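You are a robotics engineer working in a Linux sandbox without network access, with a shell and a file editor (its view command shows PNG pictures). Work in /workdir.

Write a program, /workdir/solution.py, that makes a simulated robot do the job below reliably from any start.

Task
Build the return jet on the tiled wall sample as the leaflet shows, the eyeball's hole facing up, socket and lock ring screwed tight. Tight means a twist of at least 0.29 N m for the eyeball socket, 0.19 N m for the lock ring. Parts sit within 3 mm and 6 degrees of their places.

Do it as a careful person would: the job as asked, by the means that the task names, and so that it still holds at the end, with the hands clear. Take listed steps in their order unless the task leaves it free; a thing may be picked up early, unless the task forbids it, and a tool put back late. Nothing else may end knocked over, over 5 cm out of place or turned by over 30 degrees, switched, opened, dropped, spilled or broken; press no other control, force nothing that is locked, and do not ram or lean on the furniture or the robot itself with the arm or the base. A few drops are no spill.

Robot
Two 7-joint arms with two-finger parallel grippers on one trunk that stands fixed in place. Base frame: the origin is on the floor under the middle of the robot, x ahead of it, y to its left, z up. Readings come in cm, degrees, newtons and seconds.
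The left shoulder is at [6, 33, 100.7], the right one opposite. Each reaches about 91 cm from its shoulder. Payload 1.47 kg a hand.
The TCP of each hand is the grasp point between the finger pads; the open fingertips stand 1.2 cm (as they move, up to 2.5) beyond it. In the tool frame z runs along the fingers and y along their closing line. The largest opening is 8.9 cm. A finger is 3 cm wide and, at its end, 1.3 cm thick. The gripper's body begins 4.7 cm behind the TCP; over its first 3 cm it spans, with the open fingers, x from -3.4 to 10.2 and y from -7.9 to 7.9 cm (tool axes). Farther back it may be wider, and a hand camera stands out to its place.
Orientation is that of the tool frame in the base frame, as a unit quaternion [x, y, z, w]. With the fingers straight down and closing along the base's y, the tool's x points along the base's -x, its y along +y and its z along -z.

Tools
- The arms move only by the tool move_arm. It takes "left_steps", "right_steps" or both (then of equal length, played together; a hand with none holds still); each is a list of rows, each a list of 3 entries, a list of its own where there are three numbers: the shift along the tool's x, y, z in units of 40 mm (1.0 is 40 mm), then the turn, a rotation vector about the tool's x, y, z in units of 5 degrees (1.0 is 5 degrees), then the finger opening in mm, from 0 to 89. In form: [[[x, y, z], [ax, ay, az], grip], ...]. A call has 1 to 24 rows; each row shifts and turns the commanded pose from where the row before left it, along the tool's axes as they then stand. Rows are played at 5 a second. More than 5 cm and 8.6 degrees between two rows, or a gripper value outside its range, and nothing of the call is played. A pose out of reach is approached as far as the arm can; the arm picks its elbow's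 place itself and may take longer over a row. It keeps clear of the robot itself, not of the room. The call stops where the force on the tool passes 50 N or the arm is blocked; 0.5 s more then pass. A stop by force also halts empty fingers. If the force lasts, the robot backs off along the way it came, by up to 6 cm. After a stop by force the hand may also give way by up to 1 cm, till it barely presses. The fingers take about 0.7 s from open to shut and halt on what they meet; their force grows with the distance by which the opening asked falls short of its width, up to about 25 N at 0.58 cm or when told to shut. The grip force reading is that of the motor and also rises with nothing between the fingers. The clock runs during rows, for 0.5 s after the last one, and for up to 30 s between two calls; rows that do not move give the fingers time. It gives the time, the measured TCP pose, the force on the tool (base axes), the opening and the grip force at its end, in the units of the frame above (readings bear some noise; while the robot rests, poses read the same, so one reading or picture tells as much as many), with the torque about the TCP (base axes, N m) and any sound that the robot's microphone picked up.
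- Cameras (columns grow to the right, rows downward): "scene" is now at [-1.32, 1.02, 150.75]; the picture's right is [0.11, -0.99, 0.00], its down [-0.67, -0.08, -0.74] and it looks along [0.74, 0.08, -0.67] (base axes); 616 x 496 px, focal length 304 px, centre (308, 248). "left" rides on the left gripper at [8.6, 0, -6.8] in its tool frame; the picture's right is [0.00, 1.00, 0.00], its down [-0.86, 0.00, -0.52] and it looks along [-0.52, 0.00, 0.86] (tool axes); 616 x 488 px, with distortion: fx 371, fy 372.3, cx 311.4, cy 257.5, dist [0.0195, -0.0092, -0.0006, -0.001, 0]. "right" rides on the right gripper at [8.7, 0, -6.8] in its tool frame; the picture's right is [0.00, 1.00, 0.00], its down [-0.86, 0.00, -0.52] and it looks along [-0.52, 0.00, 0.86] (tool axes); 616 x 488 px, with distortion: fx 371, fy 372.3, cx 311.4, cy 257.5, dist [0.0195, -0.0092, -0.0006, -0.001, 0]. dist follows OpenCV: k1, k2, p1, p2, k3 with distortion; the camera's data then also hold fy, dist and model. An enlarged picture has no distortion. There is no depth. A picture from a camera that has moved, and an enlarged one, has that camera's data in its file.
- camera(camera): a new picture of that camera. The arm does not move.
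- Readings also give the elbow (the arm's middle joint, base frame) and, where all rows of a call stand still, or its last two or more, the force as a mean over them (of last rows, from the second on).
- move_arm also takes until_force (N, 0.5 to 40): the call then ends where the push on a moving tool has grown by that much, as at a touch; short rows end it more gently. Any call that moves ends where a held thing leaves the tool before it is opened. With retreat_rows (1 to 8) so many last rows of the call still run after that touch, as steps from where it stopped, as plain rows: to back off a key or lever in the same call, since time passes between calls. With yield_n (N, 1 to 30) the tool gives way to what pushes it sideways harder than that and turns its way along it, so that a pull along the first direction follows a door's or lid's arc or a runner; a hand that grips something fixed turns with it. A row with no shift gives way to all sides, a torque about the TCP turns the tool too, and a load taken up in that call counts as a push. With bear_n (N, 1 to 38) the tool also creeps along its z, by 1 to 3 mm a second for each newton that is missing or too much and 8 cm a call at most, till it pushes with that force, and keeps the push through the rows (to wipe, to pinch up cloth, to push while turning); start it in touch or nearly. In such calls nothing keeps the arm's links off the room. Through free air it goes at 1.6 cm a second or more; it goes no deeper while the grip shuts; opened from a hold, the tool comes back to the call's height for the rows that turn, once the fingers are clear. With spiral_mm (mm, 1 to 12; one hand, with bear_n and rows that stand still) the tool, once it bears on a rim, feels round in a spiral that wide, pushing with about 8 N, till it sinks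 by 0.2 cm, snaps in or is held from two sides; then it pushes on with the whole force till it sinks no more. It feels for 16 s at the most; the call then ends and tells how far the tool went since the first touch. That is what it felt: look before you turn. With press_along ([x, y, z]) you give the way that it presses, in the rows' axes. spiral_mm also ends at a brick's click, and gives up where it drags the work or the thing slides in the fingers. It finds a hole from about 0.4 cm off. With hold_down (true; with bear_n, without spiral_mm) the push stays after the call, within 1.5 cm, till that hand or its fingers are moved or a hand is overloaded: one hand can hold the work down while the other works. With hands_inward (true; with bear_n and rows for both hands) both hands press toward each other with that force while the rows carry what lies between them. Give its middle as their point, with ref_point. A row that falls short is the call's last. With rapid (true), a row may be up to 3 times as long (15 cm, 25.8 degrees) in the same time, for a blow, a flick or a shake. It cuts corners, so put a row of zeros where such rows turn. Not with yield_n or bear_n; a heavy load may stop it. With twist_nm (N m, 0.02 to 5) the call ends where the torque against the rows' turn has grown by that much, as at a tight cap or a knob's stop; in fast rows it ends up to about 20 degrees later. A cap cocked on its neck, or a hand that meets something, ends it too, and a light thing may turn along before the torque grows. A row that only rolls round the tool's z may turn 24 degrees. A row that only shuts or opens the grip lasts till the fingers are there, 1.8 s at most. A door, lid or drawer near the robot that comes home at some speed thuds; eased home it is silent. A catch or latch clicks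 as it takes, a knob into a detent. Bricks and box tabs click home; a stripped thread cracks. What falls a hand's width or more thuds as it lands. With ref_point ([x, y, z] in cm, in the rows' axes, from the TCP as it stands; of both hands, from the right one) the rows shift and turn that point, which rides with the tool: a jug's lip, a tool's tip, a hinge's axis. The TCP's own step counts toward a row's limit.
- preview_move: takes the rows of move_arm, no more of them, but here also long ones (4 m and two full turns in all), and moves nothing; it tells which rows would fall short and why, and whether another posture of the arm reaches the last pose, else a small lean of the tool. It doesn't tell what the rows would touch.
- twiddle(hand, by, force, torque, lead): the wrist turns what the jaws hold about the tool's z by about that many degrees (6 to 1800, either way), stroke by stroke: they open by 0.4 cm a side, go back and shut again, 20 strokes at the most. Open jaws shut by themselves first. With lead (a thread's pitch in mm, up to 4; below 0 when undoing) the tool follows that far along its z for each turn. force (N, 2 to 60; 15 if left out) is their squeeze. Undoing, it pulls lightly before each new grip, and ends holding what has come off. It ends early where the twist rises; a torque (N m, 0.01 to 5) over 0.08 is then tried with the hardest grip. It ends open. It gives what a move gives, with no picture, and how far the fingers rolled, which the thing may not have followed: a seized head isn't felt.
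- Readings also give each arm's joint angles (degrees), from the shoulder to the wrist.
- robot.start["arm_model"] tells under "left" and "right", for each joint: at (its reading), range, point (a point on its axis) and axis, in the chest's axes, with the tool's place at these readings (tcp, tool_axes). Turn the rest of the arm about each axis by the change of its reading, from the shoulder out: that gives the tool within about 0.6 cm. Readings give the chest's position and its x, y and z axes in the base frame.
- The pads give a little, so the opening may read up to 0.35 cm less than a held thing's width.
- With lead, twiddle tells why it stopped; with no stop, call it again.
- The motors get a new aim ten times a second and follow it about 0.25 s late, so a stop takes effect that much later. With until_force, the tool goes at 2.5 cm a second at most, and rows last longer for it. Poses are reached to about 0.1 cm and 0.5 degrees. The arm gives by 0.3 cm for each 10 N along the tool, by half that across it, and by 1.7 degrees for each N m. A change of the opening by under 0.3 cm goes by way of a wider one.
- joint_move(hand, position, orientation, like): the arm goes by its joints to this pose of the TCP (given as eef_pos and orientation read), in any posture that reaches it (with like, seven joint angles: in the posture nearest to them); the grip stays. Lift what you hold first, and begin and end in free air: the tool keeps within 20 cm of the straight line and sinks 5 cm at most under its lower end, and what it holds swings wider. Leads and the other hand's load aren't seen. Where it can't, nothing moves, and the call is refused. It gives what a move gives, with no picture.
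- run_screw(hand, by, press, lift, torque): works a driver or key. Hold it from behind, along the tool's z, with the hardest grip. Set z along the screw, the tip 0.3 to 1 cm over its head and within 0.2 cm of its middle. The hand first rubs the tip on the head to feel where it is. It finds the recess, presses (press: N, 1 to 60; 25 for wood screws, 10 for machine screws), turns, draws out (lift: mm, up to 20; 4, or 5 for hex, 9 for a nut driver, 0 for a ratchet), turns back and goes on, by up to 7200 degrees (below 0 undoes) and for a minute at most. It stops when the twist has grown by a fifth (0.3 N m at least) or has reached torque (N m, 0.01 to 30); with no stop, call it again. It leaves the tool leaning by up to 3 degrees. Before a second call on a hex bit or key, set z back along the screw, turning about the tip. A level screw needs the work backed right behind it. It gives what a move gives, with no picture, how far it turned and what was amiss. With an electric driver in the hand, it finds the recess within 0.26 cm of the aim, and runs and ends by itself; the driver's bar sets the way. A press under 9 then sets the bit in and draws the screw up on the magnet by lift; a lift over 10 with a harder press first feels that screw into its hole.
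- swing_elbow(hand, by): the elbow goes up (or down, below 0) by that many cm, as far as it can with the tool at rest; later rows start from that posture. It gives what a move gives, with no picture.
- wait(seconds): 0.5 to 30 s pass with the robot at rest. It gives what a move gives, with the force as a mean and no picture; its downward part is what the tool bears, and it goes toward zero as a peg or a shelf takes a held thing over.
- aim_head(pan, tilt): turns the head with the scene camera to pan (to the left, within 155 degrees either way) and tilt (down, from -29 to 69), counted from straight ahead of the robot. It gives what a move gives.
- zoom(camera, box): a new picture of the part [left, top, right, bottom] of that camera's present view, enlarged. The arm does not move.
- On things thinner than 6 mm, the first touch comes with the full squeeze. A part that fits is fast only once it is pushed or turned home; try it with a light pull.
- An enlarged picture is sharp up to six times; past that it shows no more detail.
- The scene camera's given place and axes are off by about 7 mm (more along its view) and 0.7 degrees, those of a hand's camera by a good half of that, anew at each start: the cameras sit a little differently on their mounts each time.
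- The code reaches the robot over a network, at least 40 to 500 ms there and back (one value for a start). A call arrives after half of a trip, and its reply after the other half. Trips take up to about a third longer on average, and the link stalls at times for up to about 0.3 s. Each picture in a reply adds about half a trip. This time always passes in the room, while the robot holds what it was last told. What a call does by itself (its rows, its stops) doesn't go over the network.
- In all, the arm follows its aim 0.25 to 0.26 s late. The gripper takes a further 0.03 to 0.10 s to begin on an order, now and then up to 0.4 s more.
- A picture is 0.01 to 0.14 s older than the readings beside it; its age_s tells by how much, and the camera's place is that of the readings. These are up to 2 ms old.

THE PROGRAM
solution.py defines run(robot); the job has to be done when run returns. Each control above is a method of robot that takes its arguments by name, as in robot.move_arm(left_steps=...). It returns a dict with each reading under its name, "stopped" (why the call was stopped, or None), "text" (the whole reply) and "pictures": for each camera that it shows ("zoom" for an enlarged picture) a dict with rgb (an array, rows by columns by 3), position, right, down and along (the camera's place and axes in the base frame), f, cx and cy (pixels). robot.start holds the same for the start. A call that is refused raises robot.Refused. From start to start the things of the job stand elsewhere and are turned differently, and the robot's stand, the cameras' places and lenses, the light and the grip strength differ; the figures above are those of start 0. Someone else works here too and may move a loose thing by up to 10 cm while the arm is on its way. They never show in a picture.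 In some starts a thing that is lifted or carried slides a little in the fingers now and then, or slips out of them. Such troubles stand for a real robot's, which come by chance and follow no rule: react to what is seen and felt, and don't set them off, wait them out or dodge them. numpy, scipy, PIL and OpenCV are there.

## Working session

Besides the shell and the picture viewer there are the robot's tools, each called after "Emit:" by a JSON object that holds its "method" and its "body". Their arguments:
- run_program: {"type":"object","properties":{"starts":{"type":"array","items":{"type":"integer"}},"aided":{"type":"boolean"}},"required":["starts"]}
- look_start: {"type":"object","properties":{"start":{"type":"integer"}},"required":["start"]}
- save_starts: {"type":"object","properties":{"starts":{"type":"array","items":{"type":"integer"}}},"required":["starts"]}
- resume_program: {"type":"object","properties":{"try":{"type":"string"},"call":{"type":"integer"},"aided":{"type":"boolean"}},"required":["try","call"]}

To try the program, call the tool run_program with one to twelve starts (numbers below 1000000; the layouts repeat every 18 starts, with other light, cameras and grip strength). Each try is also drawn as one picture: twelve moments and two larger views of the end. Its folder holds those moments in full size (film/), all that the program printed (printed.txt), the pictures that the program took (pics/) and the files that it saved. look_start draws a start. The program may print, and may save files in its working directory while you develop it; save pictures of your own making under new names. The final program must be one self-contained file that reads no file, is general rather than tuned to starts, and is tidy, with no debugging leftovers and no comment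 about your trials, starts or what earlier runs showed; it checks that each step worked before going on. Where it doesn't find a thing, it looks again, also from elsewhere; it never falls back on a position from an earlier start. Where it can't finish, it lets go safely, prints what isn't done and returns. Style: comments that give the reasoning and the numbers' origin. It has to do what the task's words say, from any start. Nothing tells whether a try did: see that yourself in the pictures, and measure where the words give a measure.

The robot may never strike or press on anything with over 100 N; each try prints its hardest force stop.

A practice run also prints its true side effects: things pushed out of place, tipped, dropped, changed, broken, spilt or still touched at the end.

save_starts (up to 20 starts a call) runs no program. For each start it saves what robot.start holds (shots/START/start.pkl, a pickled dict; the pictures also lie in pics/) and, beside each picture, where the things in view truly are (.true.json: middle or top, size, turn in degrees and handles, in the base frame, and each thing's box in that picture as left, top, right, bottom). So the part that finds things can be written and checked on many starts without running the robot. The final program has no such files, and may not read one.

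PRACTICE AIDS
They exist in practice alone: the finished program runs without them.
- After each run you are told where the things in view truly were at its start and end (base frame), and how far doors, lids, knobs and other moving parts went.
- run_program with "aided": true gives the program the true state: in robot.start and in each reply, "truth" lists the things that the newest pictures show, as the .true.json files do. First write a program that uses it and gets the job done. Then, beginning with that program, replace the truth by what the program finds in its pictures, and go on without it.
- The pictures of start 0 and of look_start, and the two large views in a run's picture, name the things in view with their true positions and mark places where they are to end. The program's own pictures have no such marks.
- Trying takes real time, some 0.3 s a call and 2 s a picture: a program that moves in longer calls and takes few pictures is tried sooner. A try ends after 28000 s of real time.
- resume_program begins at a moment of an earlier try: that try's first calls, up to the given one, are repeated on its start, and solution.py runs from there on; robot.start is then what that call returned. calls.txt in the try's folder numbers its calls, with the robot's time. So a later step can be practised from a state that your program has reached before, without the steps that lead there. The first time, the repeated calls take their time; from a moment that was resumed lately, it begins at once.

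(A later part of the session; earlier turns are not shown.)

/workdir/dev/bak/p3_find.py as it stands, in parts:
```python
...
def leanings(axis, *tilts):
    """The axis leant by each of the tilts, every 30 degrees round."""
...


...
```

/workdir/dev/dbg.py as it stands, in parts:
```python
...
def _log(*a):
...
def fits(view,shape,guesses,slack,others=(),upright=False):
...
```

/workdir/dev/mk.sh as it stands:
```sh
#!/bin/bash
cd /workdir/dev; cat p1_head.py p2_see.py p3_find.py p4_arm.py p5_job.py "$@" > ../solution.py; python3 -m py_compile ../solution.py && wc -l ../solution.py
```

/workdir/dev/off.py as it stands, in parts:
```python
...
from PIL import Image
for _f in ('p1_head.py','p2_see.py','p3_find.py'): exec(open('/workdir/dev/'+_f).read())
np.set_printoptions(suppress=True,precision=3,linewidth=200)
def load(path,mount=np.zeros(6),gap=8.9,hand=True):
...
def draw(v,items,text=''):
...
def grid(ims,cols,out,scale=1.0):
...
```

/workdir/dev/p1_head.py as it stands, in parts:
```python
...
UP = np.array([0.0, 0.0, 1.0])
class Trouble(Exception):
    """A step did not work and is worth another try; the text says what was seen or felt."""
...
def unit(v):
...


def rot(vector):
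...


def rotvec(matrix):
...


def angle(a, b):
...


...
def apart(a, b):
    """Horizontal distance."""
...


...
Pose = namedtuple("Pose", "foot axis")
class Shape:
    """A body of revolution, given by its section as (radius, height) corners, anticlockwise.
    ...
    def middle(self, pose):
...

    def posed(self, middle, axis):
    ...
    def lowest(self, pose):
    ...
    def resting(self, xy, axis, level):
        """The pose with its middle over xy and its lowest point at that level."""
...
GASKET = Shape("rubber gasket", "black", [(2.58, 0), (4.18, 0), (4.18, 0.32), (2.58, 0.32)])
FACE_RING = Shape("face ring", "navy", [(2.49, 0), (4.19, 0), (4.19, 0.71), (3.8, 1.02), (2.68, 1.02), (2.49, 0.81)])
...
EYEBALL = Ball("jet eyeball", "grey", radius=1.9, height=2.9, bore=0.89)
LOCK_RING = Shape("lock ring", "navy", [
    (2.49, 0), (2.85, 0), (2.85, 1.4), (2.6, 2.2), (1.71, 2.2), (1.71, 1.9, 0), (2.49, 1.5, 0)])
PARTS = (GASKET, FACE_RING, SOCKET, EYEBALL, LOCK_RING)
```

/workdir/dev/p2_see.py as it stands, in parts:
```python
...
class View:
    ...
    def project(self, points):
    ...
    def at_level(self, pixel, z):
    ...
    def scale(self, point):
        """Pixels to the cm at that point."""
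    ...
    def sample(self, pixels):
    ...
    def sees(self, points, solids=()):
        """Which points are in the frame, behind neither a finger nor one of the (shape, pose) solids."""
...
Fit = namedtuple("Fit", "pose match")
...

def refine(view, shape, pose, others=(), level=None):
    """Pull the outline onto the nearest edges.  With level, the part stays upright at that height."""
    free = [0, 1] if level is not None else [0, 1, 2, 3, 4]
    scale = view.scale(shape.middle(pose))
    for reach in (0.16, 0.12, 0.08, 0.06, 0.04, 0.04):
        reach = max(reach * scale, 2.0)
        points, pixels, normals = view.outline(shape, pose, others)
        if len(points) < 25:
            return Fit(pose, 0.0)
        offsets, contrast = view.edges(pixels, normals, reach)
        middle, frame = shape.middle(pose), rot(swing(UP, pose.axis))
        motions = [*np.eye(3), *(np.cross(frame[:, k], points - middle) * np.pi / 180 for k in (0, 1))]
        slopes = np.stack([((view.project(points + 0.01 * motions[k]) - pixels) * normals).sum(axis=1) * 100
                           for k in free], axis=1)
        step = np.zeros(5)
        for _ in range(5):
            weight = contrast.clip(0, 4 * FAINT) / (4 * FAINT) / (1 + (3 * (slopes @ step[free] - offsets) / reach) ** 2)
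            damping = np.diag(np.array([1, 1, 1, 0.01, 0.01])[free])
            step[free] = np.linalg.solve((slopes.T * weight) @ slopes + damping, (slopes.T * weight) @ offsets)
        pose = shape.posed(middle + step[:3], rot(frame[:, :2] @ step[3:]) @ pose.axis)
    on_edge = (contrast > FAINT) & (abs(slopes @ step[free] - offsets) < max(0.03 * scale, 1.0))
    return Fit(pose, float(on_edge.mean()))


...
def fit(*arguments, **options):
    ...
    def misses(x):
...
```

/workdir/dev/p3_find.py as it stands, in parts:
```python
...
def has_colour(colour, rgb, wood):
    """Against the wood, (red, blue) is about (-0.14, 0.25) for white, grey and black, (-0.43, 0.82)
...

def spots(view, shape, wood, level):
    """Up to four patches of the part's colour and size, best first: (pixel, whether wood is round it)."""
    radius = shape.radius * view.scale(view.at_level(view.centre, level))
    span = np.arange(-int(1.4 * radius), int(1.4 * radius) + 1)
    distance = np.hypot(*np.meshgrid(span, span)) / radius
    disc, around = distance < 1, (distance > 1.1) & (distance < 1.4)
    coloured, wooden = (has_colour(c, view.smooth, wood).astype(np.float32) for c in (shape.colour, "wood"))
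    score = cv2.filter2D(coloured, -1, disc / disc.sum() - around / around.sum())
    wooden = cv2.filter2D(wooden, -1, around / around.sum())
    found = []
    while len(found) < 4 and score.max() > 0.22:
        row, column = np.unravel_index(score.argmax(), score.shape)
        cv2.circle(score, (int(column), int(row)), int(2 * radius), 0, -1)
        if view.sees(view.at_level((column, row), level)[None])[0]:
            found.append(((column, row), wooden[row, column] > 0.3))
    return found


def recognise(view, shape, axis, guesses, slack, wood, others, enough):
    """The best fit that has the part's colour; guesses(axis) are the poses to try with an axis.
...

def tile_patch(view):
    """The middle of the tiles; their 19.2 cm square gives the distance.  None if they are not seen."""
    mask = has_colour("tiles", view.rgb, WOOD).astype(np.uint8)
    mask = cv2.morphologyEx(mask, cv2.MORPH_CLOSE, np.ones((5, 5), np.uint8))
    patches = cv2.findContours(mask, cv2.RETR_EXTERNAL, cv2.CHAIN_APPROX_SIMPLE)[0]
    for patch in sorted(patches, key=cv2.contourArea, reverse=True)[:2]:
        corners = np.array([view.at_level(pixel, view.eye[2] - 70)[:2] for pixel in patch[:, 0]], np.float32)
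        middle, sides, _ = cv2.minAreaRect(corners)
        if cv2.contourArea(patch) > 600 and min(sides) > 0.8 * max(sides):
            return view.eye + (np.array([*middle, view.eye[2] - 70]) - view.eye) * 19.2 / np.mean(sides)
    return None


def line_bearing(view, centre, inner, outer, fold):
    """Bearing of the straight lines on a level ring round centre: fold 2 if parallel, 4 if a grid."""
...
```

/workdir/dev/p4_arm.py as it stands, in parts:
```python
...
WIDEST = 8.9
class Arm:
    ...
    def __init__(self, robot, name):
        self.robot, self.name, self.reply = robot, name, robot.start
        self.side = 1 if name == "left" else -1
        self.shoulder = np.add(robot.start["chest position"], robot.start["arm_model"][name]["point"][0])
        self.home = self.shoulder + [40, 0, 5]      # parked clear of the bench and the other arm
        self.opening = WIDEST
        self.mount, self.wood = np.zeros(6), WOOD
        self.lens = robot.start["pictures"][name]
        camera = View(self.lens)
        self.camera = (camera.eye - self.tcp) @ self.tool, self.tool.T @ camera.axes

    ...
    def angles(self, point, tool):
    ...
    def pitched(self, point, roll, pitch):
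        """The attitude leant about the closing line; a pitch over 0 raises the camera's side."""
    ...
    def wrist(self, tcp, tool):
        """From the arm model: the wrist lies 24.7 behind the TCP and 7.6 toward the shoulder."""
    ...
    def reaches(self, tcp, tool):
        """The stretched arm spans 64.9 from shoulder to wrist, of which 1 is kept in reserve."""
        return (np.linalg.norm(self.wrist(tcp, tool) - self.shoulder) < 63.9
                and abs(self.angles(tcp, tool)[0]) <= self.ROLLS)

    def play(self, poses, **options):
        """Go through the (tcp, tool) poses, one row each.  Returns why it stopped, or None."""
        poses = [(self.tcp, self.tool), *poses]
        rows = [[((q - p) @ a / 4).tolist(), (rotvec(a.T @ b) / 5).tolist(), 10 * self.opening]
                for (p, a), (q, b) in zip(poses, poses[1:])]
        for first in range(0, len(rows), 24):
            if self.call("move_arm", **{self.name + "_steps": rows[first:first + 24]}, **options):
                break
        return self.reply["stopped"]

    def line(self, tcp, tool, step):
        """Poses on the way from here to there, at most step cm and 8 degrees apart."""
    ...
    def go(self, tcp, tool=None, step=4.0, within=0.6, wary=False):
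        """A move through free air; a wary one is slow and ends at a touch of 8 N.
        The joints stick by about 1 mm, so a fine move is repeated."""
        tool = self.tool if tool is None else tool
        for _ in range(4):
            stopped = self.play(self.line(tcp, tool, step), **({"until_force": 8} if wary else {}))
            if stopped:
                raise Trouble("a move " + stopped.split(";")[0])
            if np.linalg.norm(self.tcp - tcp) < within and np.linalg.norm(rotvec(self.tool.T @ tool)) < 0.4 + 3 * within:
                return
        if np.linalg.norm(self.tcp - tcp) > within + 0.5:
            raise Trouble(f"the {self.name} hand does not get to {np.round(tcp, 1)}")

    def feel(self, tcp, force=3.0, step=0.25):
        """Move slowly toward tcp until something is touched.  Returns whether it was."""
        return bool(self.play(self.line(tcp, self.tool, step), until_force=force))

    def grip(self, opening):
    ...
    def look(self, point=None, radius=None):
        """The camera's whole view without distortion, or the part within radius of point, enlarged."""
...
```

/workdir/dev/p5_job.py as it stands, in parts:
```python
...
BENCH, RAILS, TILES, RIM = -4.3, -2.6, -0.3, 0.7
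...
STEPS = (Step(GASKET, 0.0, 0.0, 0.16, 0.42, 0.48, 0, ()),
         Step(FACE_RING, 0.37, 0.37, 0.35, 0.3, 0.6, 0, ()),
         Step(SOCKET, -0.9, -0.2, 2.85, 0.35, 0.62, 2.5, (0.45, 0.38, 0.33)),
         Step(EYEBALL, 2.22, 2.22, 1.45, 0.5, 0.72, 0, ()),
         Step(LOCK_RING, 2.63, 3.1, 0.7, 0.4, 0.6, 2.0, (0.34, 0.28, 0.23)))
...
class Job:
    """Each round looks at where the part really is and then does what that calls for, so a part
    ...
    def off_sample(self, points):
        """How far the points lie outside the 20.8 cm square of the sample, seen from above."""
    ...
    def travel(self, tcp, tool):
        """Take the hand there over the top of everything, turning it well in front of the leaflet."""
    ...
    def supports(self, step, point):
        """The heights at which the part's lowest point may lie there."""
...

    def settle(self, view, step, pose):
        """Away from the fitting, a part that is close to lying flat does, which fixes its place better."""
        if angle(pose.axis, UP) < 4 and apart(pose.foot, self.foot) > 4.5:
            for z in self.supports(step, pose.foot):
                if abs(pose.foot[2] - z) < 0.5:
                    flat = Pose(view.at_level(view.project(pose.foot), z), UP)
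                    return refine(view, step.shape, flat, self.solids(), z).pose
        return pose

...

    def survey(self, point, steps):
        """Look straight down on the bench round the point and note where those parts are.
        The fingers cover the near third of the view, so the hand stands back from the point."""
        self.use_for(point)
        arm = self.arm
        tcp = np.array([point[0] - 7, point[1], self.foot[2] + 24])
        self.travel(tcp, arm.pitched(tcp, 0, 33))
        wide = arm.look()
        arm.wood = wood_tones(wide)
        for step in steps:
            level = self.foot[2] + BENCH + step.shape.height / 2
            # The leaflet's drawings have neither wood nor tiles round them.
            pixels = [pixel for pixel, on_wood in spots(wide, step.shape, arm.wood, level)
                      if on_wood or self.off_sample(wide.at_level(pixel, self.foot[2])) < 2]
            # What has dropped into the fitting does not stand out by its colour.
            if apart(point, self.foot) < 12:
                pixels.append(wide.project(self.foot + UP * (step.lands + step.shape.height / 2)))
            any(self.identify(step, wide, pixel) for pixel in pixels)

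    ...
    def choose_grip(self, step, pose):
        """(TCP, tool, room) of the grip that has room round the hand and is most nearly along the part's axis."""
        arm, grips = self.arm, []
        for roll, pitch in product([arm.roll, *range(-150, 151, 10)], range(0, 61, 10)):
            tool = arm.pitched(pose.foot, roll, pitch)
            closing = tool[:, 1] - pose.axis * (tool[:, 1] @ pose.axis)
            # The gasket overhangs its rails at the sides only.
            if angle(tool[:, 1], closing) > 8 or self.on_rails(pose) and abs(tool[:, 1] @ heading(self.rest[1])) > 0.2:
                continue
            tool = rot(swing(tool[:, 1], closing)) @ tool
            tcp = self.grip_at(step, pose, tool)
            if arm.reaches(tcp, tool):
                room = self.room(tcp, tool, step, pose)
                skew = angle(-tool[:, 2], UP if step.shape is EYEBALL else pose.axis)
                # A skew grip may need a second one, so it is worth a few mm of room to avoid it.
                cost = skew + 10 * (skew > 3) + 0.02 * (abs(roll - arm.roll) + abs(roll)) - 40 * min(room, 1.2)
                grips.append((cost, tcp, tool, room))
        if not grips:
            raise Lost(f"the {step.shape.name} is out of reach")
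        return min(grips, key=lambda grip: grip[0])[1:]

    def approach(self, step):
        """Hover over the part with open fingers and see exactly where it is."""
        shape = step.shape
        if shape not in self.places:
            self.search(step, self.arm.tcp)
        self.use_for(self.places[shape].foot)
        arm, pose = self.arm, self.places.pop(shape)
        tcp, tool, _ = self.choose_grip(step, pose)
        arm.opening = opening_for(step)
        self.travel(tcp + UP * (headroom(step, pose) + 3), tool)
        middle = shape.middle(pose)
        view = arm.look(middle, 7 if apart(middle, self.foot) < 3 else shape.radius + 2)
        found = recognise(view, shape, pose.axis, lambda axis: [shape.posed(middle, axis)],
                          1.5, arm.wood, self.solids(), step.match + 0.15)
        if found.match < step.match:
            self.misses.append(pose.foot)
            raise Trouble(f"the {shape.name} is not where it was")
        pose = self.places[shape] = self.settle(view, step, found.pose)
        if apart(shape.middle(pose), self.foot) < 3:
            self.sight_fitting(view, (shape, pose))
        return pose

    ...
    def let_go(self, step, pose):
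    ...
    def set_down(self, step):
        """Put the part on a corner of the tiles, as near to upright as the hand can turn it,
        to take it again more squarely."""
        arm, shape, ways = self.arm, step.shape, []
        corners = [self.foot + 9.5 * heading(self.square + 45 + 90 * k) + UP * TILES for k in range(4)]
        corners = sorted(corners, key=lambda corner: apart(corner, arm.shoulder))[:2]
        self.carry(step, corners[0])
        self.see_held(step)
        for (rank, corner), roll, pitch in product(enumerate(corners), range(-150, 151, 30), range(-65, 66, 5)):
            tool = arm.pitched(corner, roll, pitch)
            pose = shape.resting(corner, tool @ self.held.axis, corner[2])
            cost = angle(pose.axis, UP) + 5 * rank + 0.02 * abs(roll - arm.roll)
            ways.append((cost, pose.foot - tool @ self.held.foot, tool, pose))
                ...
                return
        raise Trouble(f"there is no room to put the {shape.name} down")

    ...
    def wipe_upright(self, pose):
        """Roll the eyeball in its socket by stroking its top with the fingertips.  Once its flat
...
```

```bash
cd /workdir/dev; cat > pic.py <<'E'
# picture file for call number n of a run
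import glob,re
def pic(run,n):
    L=[l.split() for l in open('/workdir/runs/%s/calls.txt'%run)]
    k=sum(1 for l in L if l and l[0].isdigit() and int(l[0])<=n and l[3]=='zoom')
    return sorted(glob.glob('/workdir/runs/%s/pics/*_zoom.png'%run))[k-1]
if __name__=='__main__':
    import sys; print(' '.join(pic(a.split(':')[0],int(a.split(':')[1])) for a in sys.argv[1:]))
E
F=$(python3 pic.py 023_start8:76 023_start8:77 023_start8:78 023_start8:82 023_start0:302 023_start0:305 023_start0:311 023_start0:324); echo $F; python3 ../mont.py ../tmp/a.png 4 0.7 $F
```

```text
/workdir/runs/023_start8/pics/093_zoom.png /workdir/runs/023_start8/pics/095_zoom.png /workdir/runs/023_start8/pics/096_zoom.png /workdir/runs/023_start8/pics/101_zoom.png /workdir/runs/023_start0/pics/345_zoom.png /workdir/runs/023_start0/pics/348_zoom.png /workdir/runs/023_start0/pics/355_zoom.png /workdir/runs/023_start0/pics/368_zoom.png
```

View /workdir/tmp/a.png

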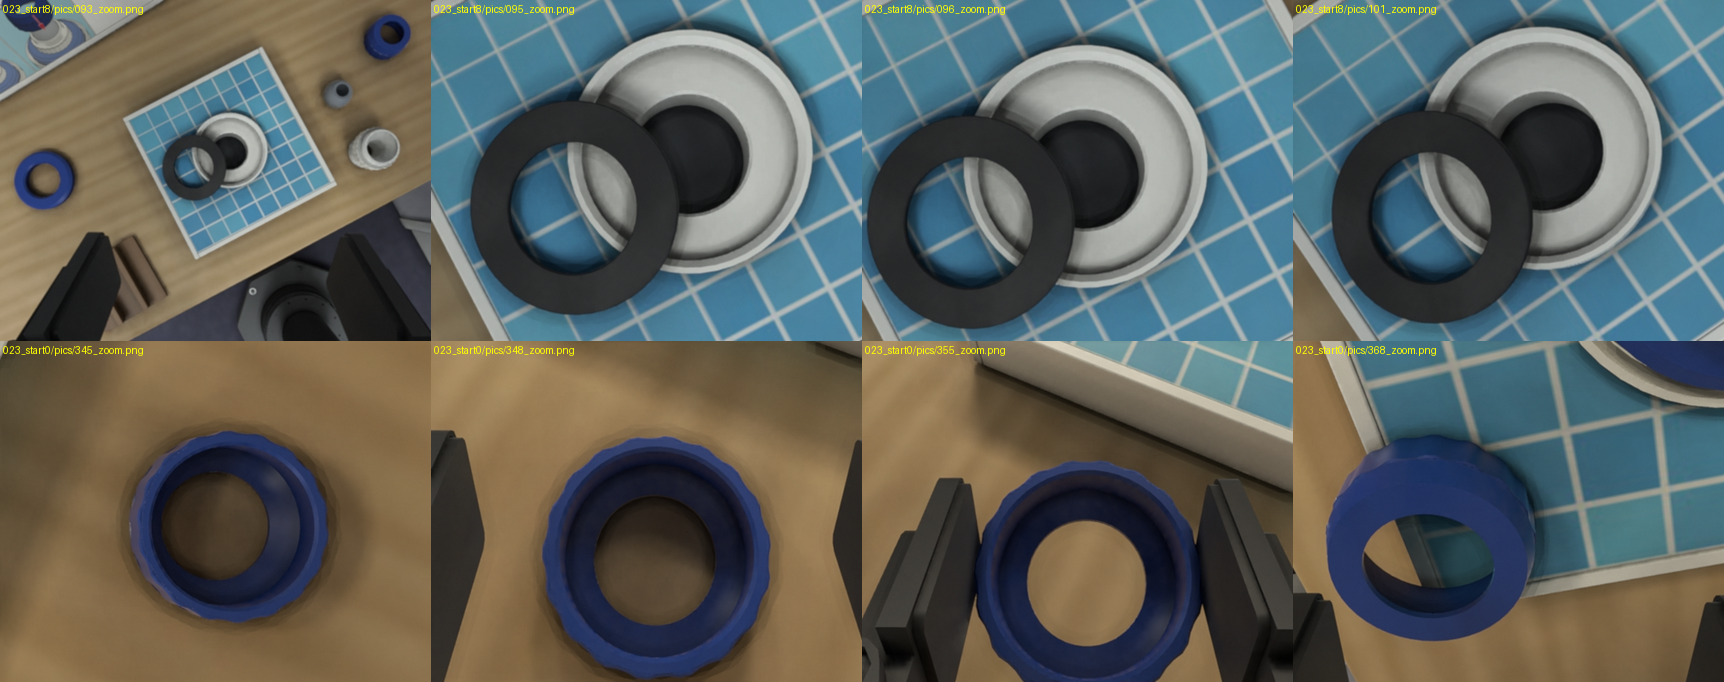

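```bash
cd /workdir/dev; cat > t3.py <<'E'
from off import *
from pic import pic
import sys
D=pickle.load(open('/workdir/runs/023_start0/state4.pkl','rb'))
mount,wood,_=D['arms'][0]; foot=D['foot']
L={'old':LOCK_RING,
 'new':Shape("lock ring", "navy", [(2.49, 0), (2.85, 0,0), (2.85, 1.4,0), (2.6, 2.2), (1.71, 2.2), (1.71, 1.9), (2.3, 1.5,0),(2.49, 1.5, 0)])}
ims=[]
for name,S in L.items():
  for n,mid,ax,gap in ((302,[65.5,-18.9,75.1],-UP,7.1),(305,[65.5,-18.9,75.1],-UP,7.1),(311,[65.4,-18.7,81.2],-UP,5.7),(280,[74.3,-15.3,75.1],UP,7.1)):
    v=load(pic('023_start0',n),mount,gap)
    p=S.posed(mid,ax)
    f=fit(v,S,[p],0.4,upright=True)
    print(name,n,f.match,S.middle(f.pose))
    ims.append(draw(v,[(S,f.pose)],'%d %.2f'%(n,f.match)))
grid(ims,4,'/workdir/tmp/a.png',0.75)
E
sed -i 's/^def refine(view, shape, pose, others=(), level=None):/&/' p2_see.py; python3 t3.py
```

```text
old 302 0.6163793103448276 [ 65.453 -18.856  75.1  ]
old 305 0.45226130653266333 [ 65.509 -18.887  75.1  ]
old 311 0.45625 [ 65.403 -18.689  81.2  ]
old 280 0.8816326530612245 [ 74.292 -15.262  75.1  ]
new 302 0.6871165644171779 [ 65.457 -18.814  75.1  ]
new 305 0.4311377245508982 [ 65.51  -18.886  75.1  ]
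new 311 0.4658385093167702 [ 65.393 -18.692  81.2  ]
new 280 0.84375 [ 74.292 -15.261  75.1  ]
```

View /workdir/tmp/a.png

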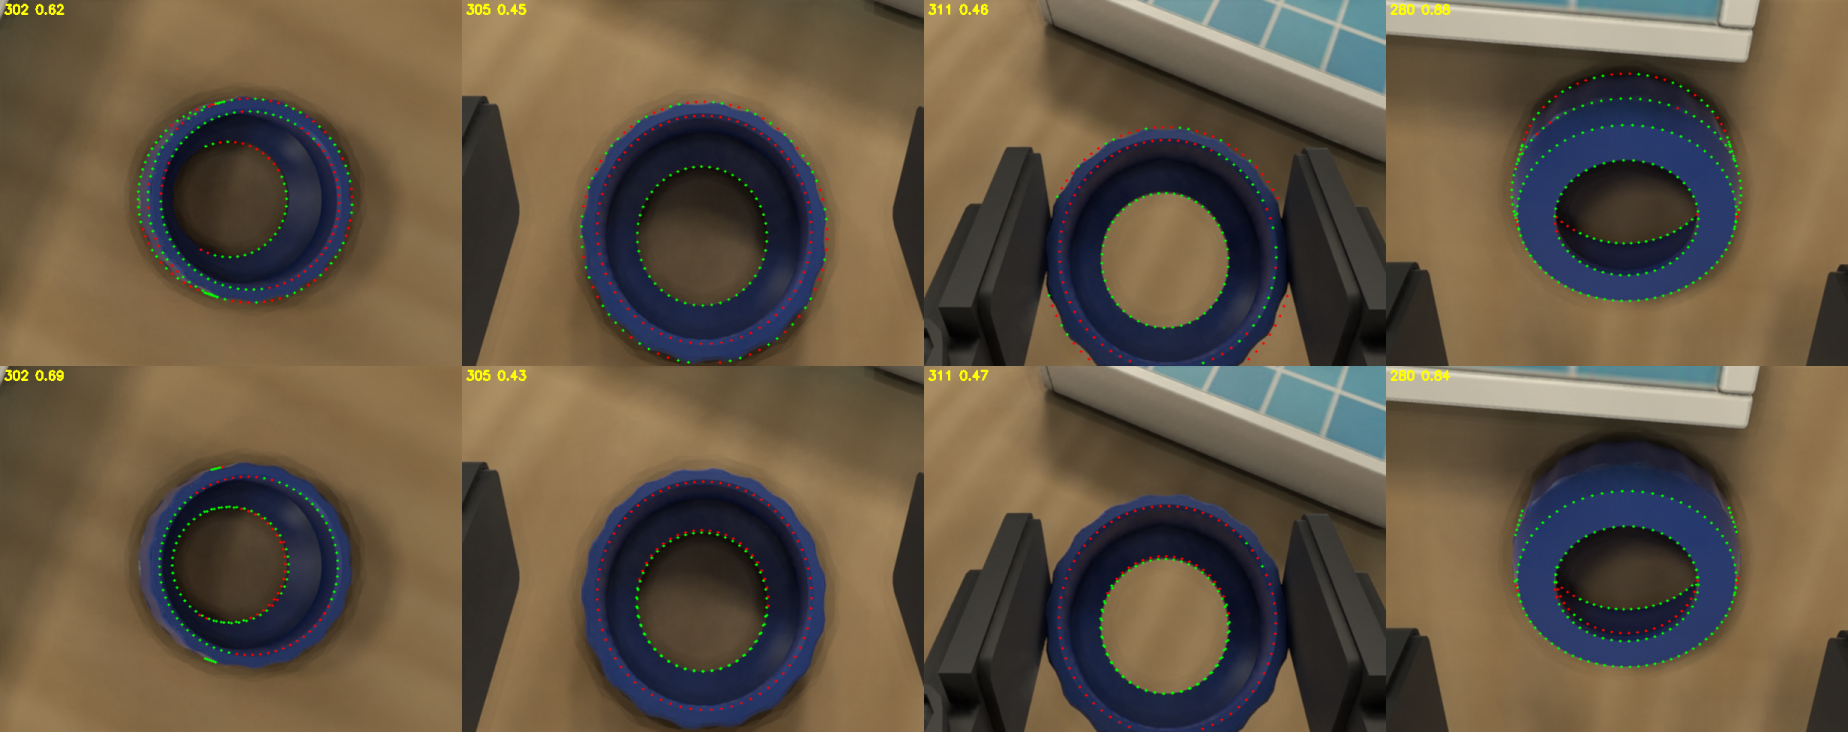

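```bash
cd /workdir/dev; cat > t3.py <<'E'
from off import *
from pic import pic
D=pickle.load(open('/workdir/runs/023_start0/state4.pkl','rb'))
mount,wood,_=D['arms'][0]; foot=D['foot']
V=[(load(pic('023_start0',n),mount,gap),mid,ax) for n,mid,ax,gap in ((302,[65.5,-18.9,75.1],-UP,7.1),(305,[65.5,-18.9,75.1],-UP,7.1),(311,[65.4,-18.7,81.2],-UP,5.7),(280,[74.3,-15.3,75.1],UP,7.1))]
def ev(sec):
    S=Shape("l","navy",sec); return np.array([fit(v,S,[S.posed(mid,ax)],0.4,upright=True).match for v,mid,ax in V])
for ri in (2.40,2.43,2.46):
  for ro in (2.8,2.83):
    print(ri,ro,ev([(ri, 0), (ro, 0), (2.85, 1.4), (2.6, 2.2), (1.71, 2.2), (1.71, 1.9, 0), (ri, 1.5, 0)]))
for z in (1.2,1.3,1.4,1.5,1.6,1.7):
    print(z,ev([(2.43, 0), (2.82, 0), (2.85, 1.4), (2.6, 2.2), (1.71, 2.2), (1.71, 2.1, 0), (2.43, z)]))
E
python3 t3.py
```

```text
2.4 2.8 [0.611 0.786 0.842 0.825]
2.4 2.83 [0.689 0.796 0.78  0.805]
2.43 2.8 [0.761 0.772 0.742 0.833]
2.43 2.83 [0.83  0.787 0.716 0.822]
2.46 2.8 [0.628 0.495 0.537 0.888]
2.46 2.83 [0.687 0.52  0.451 0.884]
1.2 [0.774 0.865 0.706 0.809]
1.3 [0.801 0.827 0.788 0.804]
1.4 [0.752 0.763 0.745 0.831]
1.5 [0.692 0.714 0.658 0.831]
1.6 [0.682 0.699 0.675 0.831]
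1.7 [0.71  0.703 0.662 0.831]
```

```bash
cd /workdir/dev; cat > ed.py <<'E'
class F:
    def __init__(s,p): s.p=p; s.s=open(p).read()
    def rep(s,a,b):
        assert s.s.count(a)==1,(s.s.count(a),a); s.s=s.s.replace(a,b); return s
    def between(s,a,b,new):
        i=s.s.index(a); j=s.s.index(b,i) if b else len(s.s); s.s=s.s[:i]+new+s.s[j:]; return s
    def __enter__(s): return s
    def __exit__(s,t,*a):
        if t is None: open(s.p,'w').write(s.s)
E
python3 - <<'E'
from ed import F
with F('p1_head.py') as f:
    f.rep("(2.49, 0), (2.85, 0), (2.85, 1.4), (2.6, 2.2), (1.71, 2.2), (1.71, 1.9, 0), (2.49, 1.5, 0)","(2.43, 0), (2.83, 0), (2.85, 1.4), (2.6, 2.2), (1.71, 2.2), (1.71, 1.9, 0), (2.43, 1.5, 0)")
with F('p3_find.py') as f:
    f.between('def spots','def tile_patch','''def spots(view, shape, wood, level, jet, jet_radius):
    """Up to four patches of the part's colour and size, best first: (pixel, whether wood is round it).
    The circle round the point jet is left out, since what is there may have the same colour."""
    radius = shape.radius * view.scale(view.at_level(view.centre, level))
    span = np.arange(-int(1.4 * radius), int(1.4 * radius) + 1)
    distance = np.hypot(*np.meshgrid(span, span)) / radius
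    disc, around = distance < 1, (distance > 1.1) & (distance < 1.4)
    counted = np.ones(view.rgb.shape[:2], np.float32)
    cv2.circle(counted, tuple(int(c) for c in view.project(jet)), int(jet_radius * view.scale(jet)), 0, -1)

    def share(colour, area):
        kernel = area / area.sum()
        return (cv2.filter2D(has_colour(colour, view.smooth, wood) * counted, -1, kernel)
                / np.maximum(cv2.filter2D(counted, -1, kernel), 0.6))

    score, wooden = share(shape.colour, disc) - share(shape.colour, around), share("wood", around)
    found = []
    while len(found) < 4 and score.max() > 0.22:
        row, column = np.unravel_index(score.argmax(), score.shape)
        cv2.circle(score, (int(column), int(row)), int(2 * radius), 0, -1)
        if view.sees(view.at_level((column, row), level)[None])[0]:
            found.append(((column, row), wooden[row, column] > 0.3))
    return found


def shows_colour(view, shape, pose, wood, others):
    skin = shape.skin(pose)
    skin = skin[view.sees(skin, [(shape, pose), *others])]
    return len(skin) > 3 and has_colour(shape.colour, view.sample(view.project(skin)[None]), wood).mean() > 0.5


''')
with F('p5_job.py') as f:
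    f.between('    def settle','    def survey','''    def recognise(self, step, view, axis, guesses, slack):
        """The part's pose in the view, or None; guesses(axis) are the poses to try with an axis.

        The likely axis is tried first, then upside down, then all round if the match is not good yet.
        A less likely way has to do clearly better.
        """
        shape, solids, best = step.shape, self.solids(), Fit(None, 0.0)

        def possible(found):
            ground = TILES if self.off_sample(shape.middle(found.pose)) < -2 else BENCH
            return (shape.lowest(found.pose) > self.foot[2] + ground - 1.2
                    and shows_colour(view, shape, found.pose, self.arm.wood, solids))

        for axes in ([axis], [-axis], [axis, -axis, *leanings(axis, 12, 30, 53, 77, 100, 125, 150, 168)]):
            if len(axes) == 1 or best.match < step.match + 0.15:
                found = fits(view, shape, [guess for way in axes for guess in guesses(way)], slack, solids)
                found = max(filter(possible, found), key=lambda f: f.match, default=best)
                if found.match > best.match + 0.04:
                    best = found
        if best.match < step.match:
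            return None
        pose = best.pose
        # The gasket and the eyeball are alike at both ends.
        if shape in (GASKET, EYEBALL) and pose.axis[2] < 0:
            pose = shape.posed(shape.middle(pose), -pose.axis)
        # Away from the fitting, a part that is close to lying flat does, which fixes its place better.
        if angle(pose.axis, UP) < 4 and apart(pose.foot, self.foot) > 4.5:
            for z in self.supports(step, pose.foot):
                if abs(pose.foot[2] - z) < 0.5:
                    return refine(view, shape, Pose(view.at_level(view.project(pose.foot), z), UP), solids, z).pose
        return pose

    def identify(self, step, wide, pixel):
        """Enlarge the view round that pixel and see whether the part is there, upright or not."""
        shape = step.shape
        levels = self.supports(step, wide.at_level(pixel, self.foot[2] + shape.height / 2))
        under = [(wide.at_level(pixel, z + shape.height / 2), z) for z in levels]
        view = self.arm.look(under[-1][0], shape.radius + 3)
        pose = self.recognise(step, view, UP, lambda axis: [shape.resting(xy, axis, z) for xy, z in under], 3.0)
        if pose is None or sum(apart(miss, pose.foot) < 1 for miss in self.misses) > 1:
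            return False
        self.places[shape] = pose
        if shape is GASKET and abs(pose.foot[2] - self.foot[2] - RAILS) < 0.01:
            self.rest = pose.foot, line_bearing(view, pose.foot, 0, 2.2, 2)
        return True

''')
    f.between("            level = self.foot[2] + BENCH + step.shape.height / 2","            # What has dropped",'''            level = self.foot[2] + BENCH + step.shape.height / 2
            # The fitting's mouth is as black as the gasket; later, the jet has all the other colours.
            found = spots(wide, step.shape, arm.wood, level, self.foot, 4.9 if FACE_RING in self.fitted else 2.6)
            # The leaflet's drawings have neither wood nor tiles round them.
            pixels = [pixel for pixel, on_wood in found
                      if on_wood or self.off_sample(wide.at_level(pixel, self.foot[2])) < 2]
''')
    f.between("        found = recognise(view, shape, pose.axis","        if apart(shape.middle(pose), self.foot) < 3:",'''        expected, pose = pose, self.recognise(step, view, pose.axis, lambda axis: [shape.posed(middle, axis)], 1.5)
        if pose is None:
            self.misses.append(expected.foot)
            raise Trouble(f"the {shape.name} is not where it was")
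        self.places[shape] = pose
''')
    f.between("        for (rank, corner), roll, pitch in","        raise Trouble(f\"there is no room to put",'''        for (rank, corner), roll, pitch in product(enumerate(corners), range(-150, 151, 15), range(-70, 71, 5)):
            tool = arm.pitched(corner, roll, pitch)
            axis = tool @ self.held.axis
            # Let go at a slant, the part tips over its lowest edge; it is to land on the spot.
            tipping = shape.radius * (1 - max(axis[2], 0)) + shape.height / 2 * np.hypot(*axis[:2])
            pose = shape.resting(corner + unit(axis * [1, 1, 0]) * tipping, axis, corner[2])
            cost = angle(axis, UP) + 5 * rank + 0.02 * abs(roll - arm.roll)
            ways.append((cost, pose.foot - tool @ self.held.foot, tool, pose, corner))
        for _, tcp, tool, pose, corner in sorted(ways, key=lambda way: way[0]):
            if (self.off_sample(pose.foot + unit(pose.axis * [1, 1, 0]) * shape.radius * pose.axis[2]) < -0.3
                    and arm.reaches(tcp, tool) and self.room(tcp, tool, step, pose) > 0.8):
                self.travel(tcp + UP * 2.5, tool)
                arm.feel(tcp - UP * 0.8)
                self.let_go(step, Pose(corner, UP))
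                return
''')
E
cat > fake.py <<'E'
from off import *
for _f in ('p4_arm.py','p5_job.py'): exec(open('/workdir/dev/'+_f).read())
class R:
    Refused=KeyError
    start=pickle.load(open('/workdir/shots/0/start.pkl','rb'))
def job(n,arm):
    j=Job(R()); j.foot=np.array([65.5,0,78.3]); j.square=0; j.fitted={s.shape:s.seat for s in STEPS[:n]}; j.arm=j.arms[arm]; return j
E
cat > t4.py <<'E'
from fake import *
for n,arm,xy in ((1,1,(65,20)),(1,1,(75,20)),(1,1,(60,8)),(2,0,(62,-20)),(4,0,(70,-20)),(4,0,(80,-20))):
    j=job(n,arm); st=STEPS[n]; a=j.arm
    pose=st.shape.resting(xy,-UP,74 if abs(xy[1])>10 else 78)
    tcp,tool,room=j.choose_grip(st,pose)
    j.held=Pose((pose.foot-tcp)@tool,pose.axis@tool)
    j.carry=j.see_held=lambda *k:None
    out=[]
    j.travel=lambda t,T: out.append((t,T)); a.feel=lambda *k:None; j.let_go=lambda *k:None
    t0=time.time()
    j.set_down(st); t,T=out[0]
    print(st.shape.name,xy,'skew %.0f room %.1f'%(angle(j.held.axis,-UP),room),'-> tcp',t,'tilt %.0f'%angle(T@j.held.axis,UP),'roll %.0f'%a.angles(t,T)[0],'z',T[:,2],'%.1fs'%(time.time()-t0))
E
python3 t4.py
```

```text
face ring (65, 20) skew 120 room 1.7 -> tcp [59.123  5.701 84.034] tilt 65 roll -136 z [ 0.26  -0.777 -0.574] 0.8s
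face ring (75, 20) skew 120 room 1.7 -> tcp [59.123  5.701 84.034] tilt 65 roll -136 z [ 0.26  -0.777 -0.574] 0.8s
face ring (60, 8) skew 120 room 1.6 -> tcp [59.123  5.701 84.034] tilt 65 roll -136 z [ 0.26  -0.777 -0.574] 0.8s
eyeball socket (62, -20) skew 120 room 2.6 -> tcp [60.621  5.279 83.725] tilt 70 roll -107 z [ 0.603 -0.472 -0.643] 0.9s
lock ring (70, -20) skew 120 room 2.5 -> tcp [58.876  6.704 83.313] tilt 65 roll -135 z [ 0.811 -0.115 -0.574] 0.5s
lock ring (80, -20) skew 120 room 1.7 -> tcp [58.876  6.704 83.313] tilt 65 roll -135 z [ 0.811 -0.115 -0.574] 0.6s
```

```bash
cd /workdir/dev; python3 - <<'E'
from ed import F
with F('p4_arm.py') as f:
    f.rep('''        self.opening = WIDEST
''','''        self.opening = WIDEST
        self.failed = []                            # (TCP, tool) that the arm did not get to
''')
    f.between('''        return (np.linalg.norm(self.wrist(tcp, tool) - self.shoulder) < 63.9''','''    def play''','''        return (np.linalg.norm(self.wrist(tcp, tool) - self.shoulder) < 63.9
                and abs(self.angles(tcp, tool)[0]) <= self.ROLLS
                and not any(apart(tcp, p) < 6 and np.linalg.norm(rotvec(tool.T @ a)) < 18 for p, a in self.failed))

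''')
    f.between('''        for _ in range(4):
            stopped = self.play''','''    def feel''','''        for _ in range(4):
            stopped = self.play(self.line(tcp, tool, step), **({"until_force": 8} if wary else {}))
            miss, turn = np.linalg.norm(self.tcp - tcp), np.linalg.norm(rotvec(self.tool.T @ tool))
            if stopped or miss < within and turn < 0.4 + 3 * within:
                break
        if "blocked" in (stopped or "") or not stopped and (miss > within + 0.5 or turn > 5):
            if angle(tool[:, 2], -UP) > 15:
                self.failed.append((tcp, tool))
            raise Trouble(f"the {self.name} hand does not get to {np.round(tcp, 1)}")
        if stopped:
            raise Trouble("a move " + stopped.split(";")[0])

''')
with F('p5_job.py') as f:
    f.rep("range(0, 61, 10)","range(0, 71, 10)")
E
cat >> t4.py <<'E'
for roll in (-150,150,-135,-60,-75):
  for pitch in (-50,-55,-60):
    corner=j.foot+[-6.72,-6.72,-.3]; shape=st.shape
    tool=a.pitched(corner,roll,pitch); axis=tool@j.held.axis
    tipping = shape.radius * (1 - max(axis[2], 0)) + shape.height / 2 * np.hypot(*axis[:2])
    pose = shape.resting(corner + unit(axis * [1, 1, 0]) * tipping, axis, corner[2]); tcp=pose.foot-tool@j.held.foot
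    print(roll,pitch,tcp,a.reaches(tcp,tool),'%.2f'%j.room(tcp,tool,st,pose),tool[:,2])
E
python3 t4.py
```

```text
face ring (65, 20) skew 120 room 1.7 -> tcp [59.123  5.701 84.034] tilt 65 roll -136 z [ 0.26  -0.777 -0.574] 0.5s
face ring (75, 20) skew 120 room 1.7 -> tcp [59.123  5.701 84.034] tilt 65 roll -136 z [ 0.26  -0.777 -0.574] 0.5s
face ring (60, 8) skew 110 room 1.3 -> tcp [58.909  6.339 83.708] tilt 55 roll -135 z [ 0.26  -0.777 -0.574] 0.5s
eyeball socket (62, -20) skew 110 room 1.8 -> tcp [60.084  6.534 83.847] tilt 55 roll -136 z [ 0.811 -0.115 -0.574] 0.5s
lock ring (70, -20) skew 110 room 1.7 -> tcp [58.378 -6.693 83.159] tilt 55 roll -150 z [ 0.818 -0.05  -0.574] 0.6s
lock ring (80, -20) skew 110 room 1.7 -> tcp [58.378 -6.693 83.159] tilt 55 roll -150 z [ 0.818 -0.05  -0.574] 0.4s
-150 -50 [58.62  -6.71  80.932] True 1.03 [ 0.765 -0.047 -0.643]
-150 -55 [58.375 -6.695 80.659] True 1.00 [ 0.818 -0.051 -0.574]
-150 -60 [58.155 -6.681 80.366] True -0.12 [ 0.864 -0.053 -0.5  ]
150 -50 [58.692 -6.853 80.932] True 1.87 [ 0.423  0.639 -0.643]
150 -55 [58.556 -7.058 80.659] True 1.00 [ 0.453  0.683 -0.574]
150 -60 [58.434 -7.242 80.366] True -0.12 [ 0.478  0.722 -0.5  ]
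-135 -50 [58.628 -6.669 80.932] True 0.37 [ 0.726 -0.244 -0.643]
-135 -55 [58.395 -6.591 80.659] True 0.21 [ 0.777 -0.26  -0.574]
-135 -60 [58.186 -6.521 80.366] True -0.12 [ 0.821 -0.275 -0.5  ]
-60 -50 [58.79  -6.56  80.932] False -2.17 [-0.047 -0.765 -0.643]
-60 -55 [58.805 -6.315 80.659] False -3.00 [-0.051 -0.818 -0.574]
-60 -60 [58.819 -6.095 80.366] False -4.12 [-0.053 -0.864 -0.5  ]
-75 -50 [58.748 -6.563 80.932] True -1.86 [ 0.152 -0.751 -0.643]
-75 -55 [58.699 -6.322 80.659] True -3.00 [ 0.163 -0.803 -0.574]
-75 -60 [58.655 -6.106 80.366] True -4.12 [ 0.172 -0.849 -0.5  ]
```

```bash
cd /workdir/dev; cat > x3.py <<'E'
def _PLAN(robot):
    global _B
    _B=robot.start['left_eef_pos'][1]>50
    if _B: return {'rubber gasket':[((-5,15.5,-1),(0,0,0))]}
    return {'rubber gasket':[((0,5,2.2),(0,0,0))],'face ring':[((0.8,1,2.6),(0,0,0))],'eyeball socket':[((0.5,-1.5,5),(0,0,0))],'jet eyeball':[((0,-1.5,6.5),(0,0,0))],'lock ring':[((0,-1.5,7.5),(0,0,0))]}
_pick=Job.pick; _once=set()
def _p(self,step,pose):
    if _B and step.shape is FACE_RING and 'f' not in _once:
        _once.add('f'); pose=FACE_RING.posed(FACE_RING.middle(pose),-pose.axis); _log('#### FAKE INVERSION')
        sh=Job.see_held; Job.see_held=lambda *a:None
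        try: _pick(self,step,pose); self.set_down(step)
        finally: Job.see_held=sh
        return
    _pick(self,step,pose)
Job.pick=_p
_hold=Job.holding
def _h(self,step,level,roll):
    if _B and step.shape is EYEBALL:
        tool=self.arm.pitched(self.foot,0,55)
        return self.foot + UP * (level + step.shape.height / 2) - tool @ step.shape.middle(self.held), tool
    return _hold(self,step,level,roll)
Job.holding=_h
_ri=Job.roll_to_insert
Job.roll_to_insert=lambda s,st: 0 if _B and st.shape is EYEBALL else _ri(s,st)
_build=Job.build
def _b(self):
    _build(self)
    if not _B: return
    st=STEPS[3]; del self.fitted[EYEBALL]; self.places[EYEBALL]=Pose(self.foot+UP*st.seat,UP)
    _log('#### BALL CHECK'); p=self.approach(st)
    self.wipe_upright(EYEBALL.posed(EYEBALL.middle(p),rot([0,15,0])@UP)); p=self.approach(st)
    self.wipe_upright(p); p=self.approach(st)
Job.build=_b
E
./mk.sh dbg.py x2.py x3.py; cat > lg.sh <<'E'
#!/bin/bash
# lg.sh dir from-pattern nlines
awk -v p="$2" '$0~p{f=1} f' /workdir/runs/$1/log.txt | grep -v "stop twiddle\|force on the tool changed\| low \|reached\|fit wall\|find_fitting\|search \|recover " | sed 's/  */ /g; s/eyeball socket/sock/; s/jet eyeball/ball/; s/wall fitting/fitg/; s/rubber gasket/gask/; s/ ring//; s/foot z [0-9.]* //; s/ z\[[^]]*\]//; s/^ \([0-9]*\) [0-9.]* /\1 /; s/ right$//; s/ left$//' | cut -c1-150 | head -${3:-40}
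E
```

```text
1403 ../solution.py
```

Emit:
{"method": "run_program", "body": {"starts": [2,8], "aided": true}}

```text
start 2: the program ran to its end; ended at 228 s after 186 calls; force stops 0; side effects: none; picture: runs/024_start2/film.png
truly, at the start (base frame, cm): rubber gasket middle [58.7, 25.7, 75.9], turned -96.0 degrees; face ring middle [73.8, 25.9, 74.5], turned -121.0 degrees; jet eyeball middle [70.1, -22.0, 75.4], turned -99.0 degrees; eyeball socket middle [61.9, -23.1, 76.2], turned -113.0 degrees; lock ring middle [81.6, -22.0, 75.1], turned -84.0 degrees; scaled impeller middle [57.0, 82.0, 77.5], turned -90.0 degrees; tiled wall sample middle [65.5, 0.0, 76.5], turned -90.0 degrees; scrap tray middle [70.5, 78.0, 75.7], turned -90.0 degrees
truly, at the end (base frame, cm): rubber gasket middle [65.5, 0.1, 78.5], turned -113.0 degrees; face ring middle [58.5, -6.2, 78.6], turned 162.0 degrees; tiled wall sample middle [65.5, 0.0, 76.5], turned -90.0 degrees; gasket rest middle [58.7, 25.7, 74.8], turned -96.0 degrees; leaflet middle [96.6, -10.4, 87.3], turned -90.0 degrees
Looking again: a move stopped in row 3 (left hand): the force on the tool changed by as much as was asked.
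The rubber gasket is in place.
Looking again: the left hand does not get to [59.5 -5.5 93.6].
Looking again: the left hand does not get to [59.6 -5.4 93.6].
Looking again: the left hand does not get to [59.6 -5.4 93.6].
Looking again: the left hand does not get to [59.6 -5.4 93.6].
Looking again: the left hand does not get to [59.6 -5.4 93.6].
Looking again: the left hand does not get to [59.6 -5.4 93.6].
Looking again: the left hand does not get to [59.6 -5.4 93.6].
Looking again: the left hand does not get to [59.6 -5.4 93.6].
Looking again: the left hand does not get to [59.6 -5.4 93.6].
Looking again: the left hand does not get to [59.6 -5.4 93.6].
Looking again: the left hand does not get to [59.6 -5.4 93.6].
Looking again: the left hand does not get to [59.6 -5.4 93.6].
Looking again: the left hand does not get to [59.6 -5.4 93.6].
Looking again: the left hand does not get to [59.6 -5.4 93.6].
Looking again: the left hand does not get to [59.6 -5.4 93.6].
Giving up: the face ring would not go in.  Not fitted: face ring, eyeball socket, jet eyeball, lock ring.

start 8: the program ran to its end; ended at 702 s after 397 calls; force stops 0; side effects: none; picture: runs/024_start8/film.png
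truly, at the start (base frame, cm): rubber gasket middle [56.4, 22.3, 75.9], turned -87.0 degrees; face ring middle [74.6, 25.2, 74.5], turned -96.0 degrees; jet eyeball middle [65.8, -17.7, 75.4], turned -109.0 degrees; eyeball socket middle [56.7, -17.8, 76.2], turned -90.0 degrees; lock ring middle [69.9, -28.2, 75.1], turned -114.0 degrees; gasket rest middle [56.4, 22.3, 74.8], turned -87.0 degrees; tiled wall sample middle [65.5, 0.0, 76.5], turned -90.0 degrees
truly, at the end (base frame, cm): rubber gasket middle [65.4, 0.0, 78.5], turned -104.0 degrees; face ring middle [65.5, 0.0, 79.2], turned -82.0 degrees; jet eyeball middle [65.5, 0.0, 81.9], turned -112.0 degrees; eyeball socket middle [65.5, 0.0, 79.6], turned 64.0 degrees; lock ring middle [65.9, -1.8, 82.6], turned -106.0 degrees; gasket rest middle [56.4, 22.3, 74.8], turned -87.0 degrees
Looking again: dropped.
The rubber gasket is in place.
Looking again: dropped.
Looking again: a move stopped in row 4 (left hand): the held thing left the tool.
The face ring is in place.
Looking again: dropped.
The eyeball socket is in place.
Looking again: dropped.
The jet eyeball is in place.
Looking again: dropped.
Giving up: the lock ring is not to be seen.  Not fitted: lock ring.
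```

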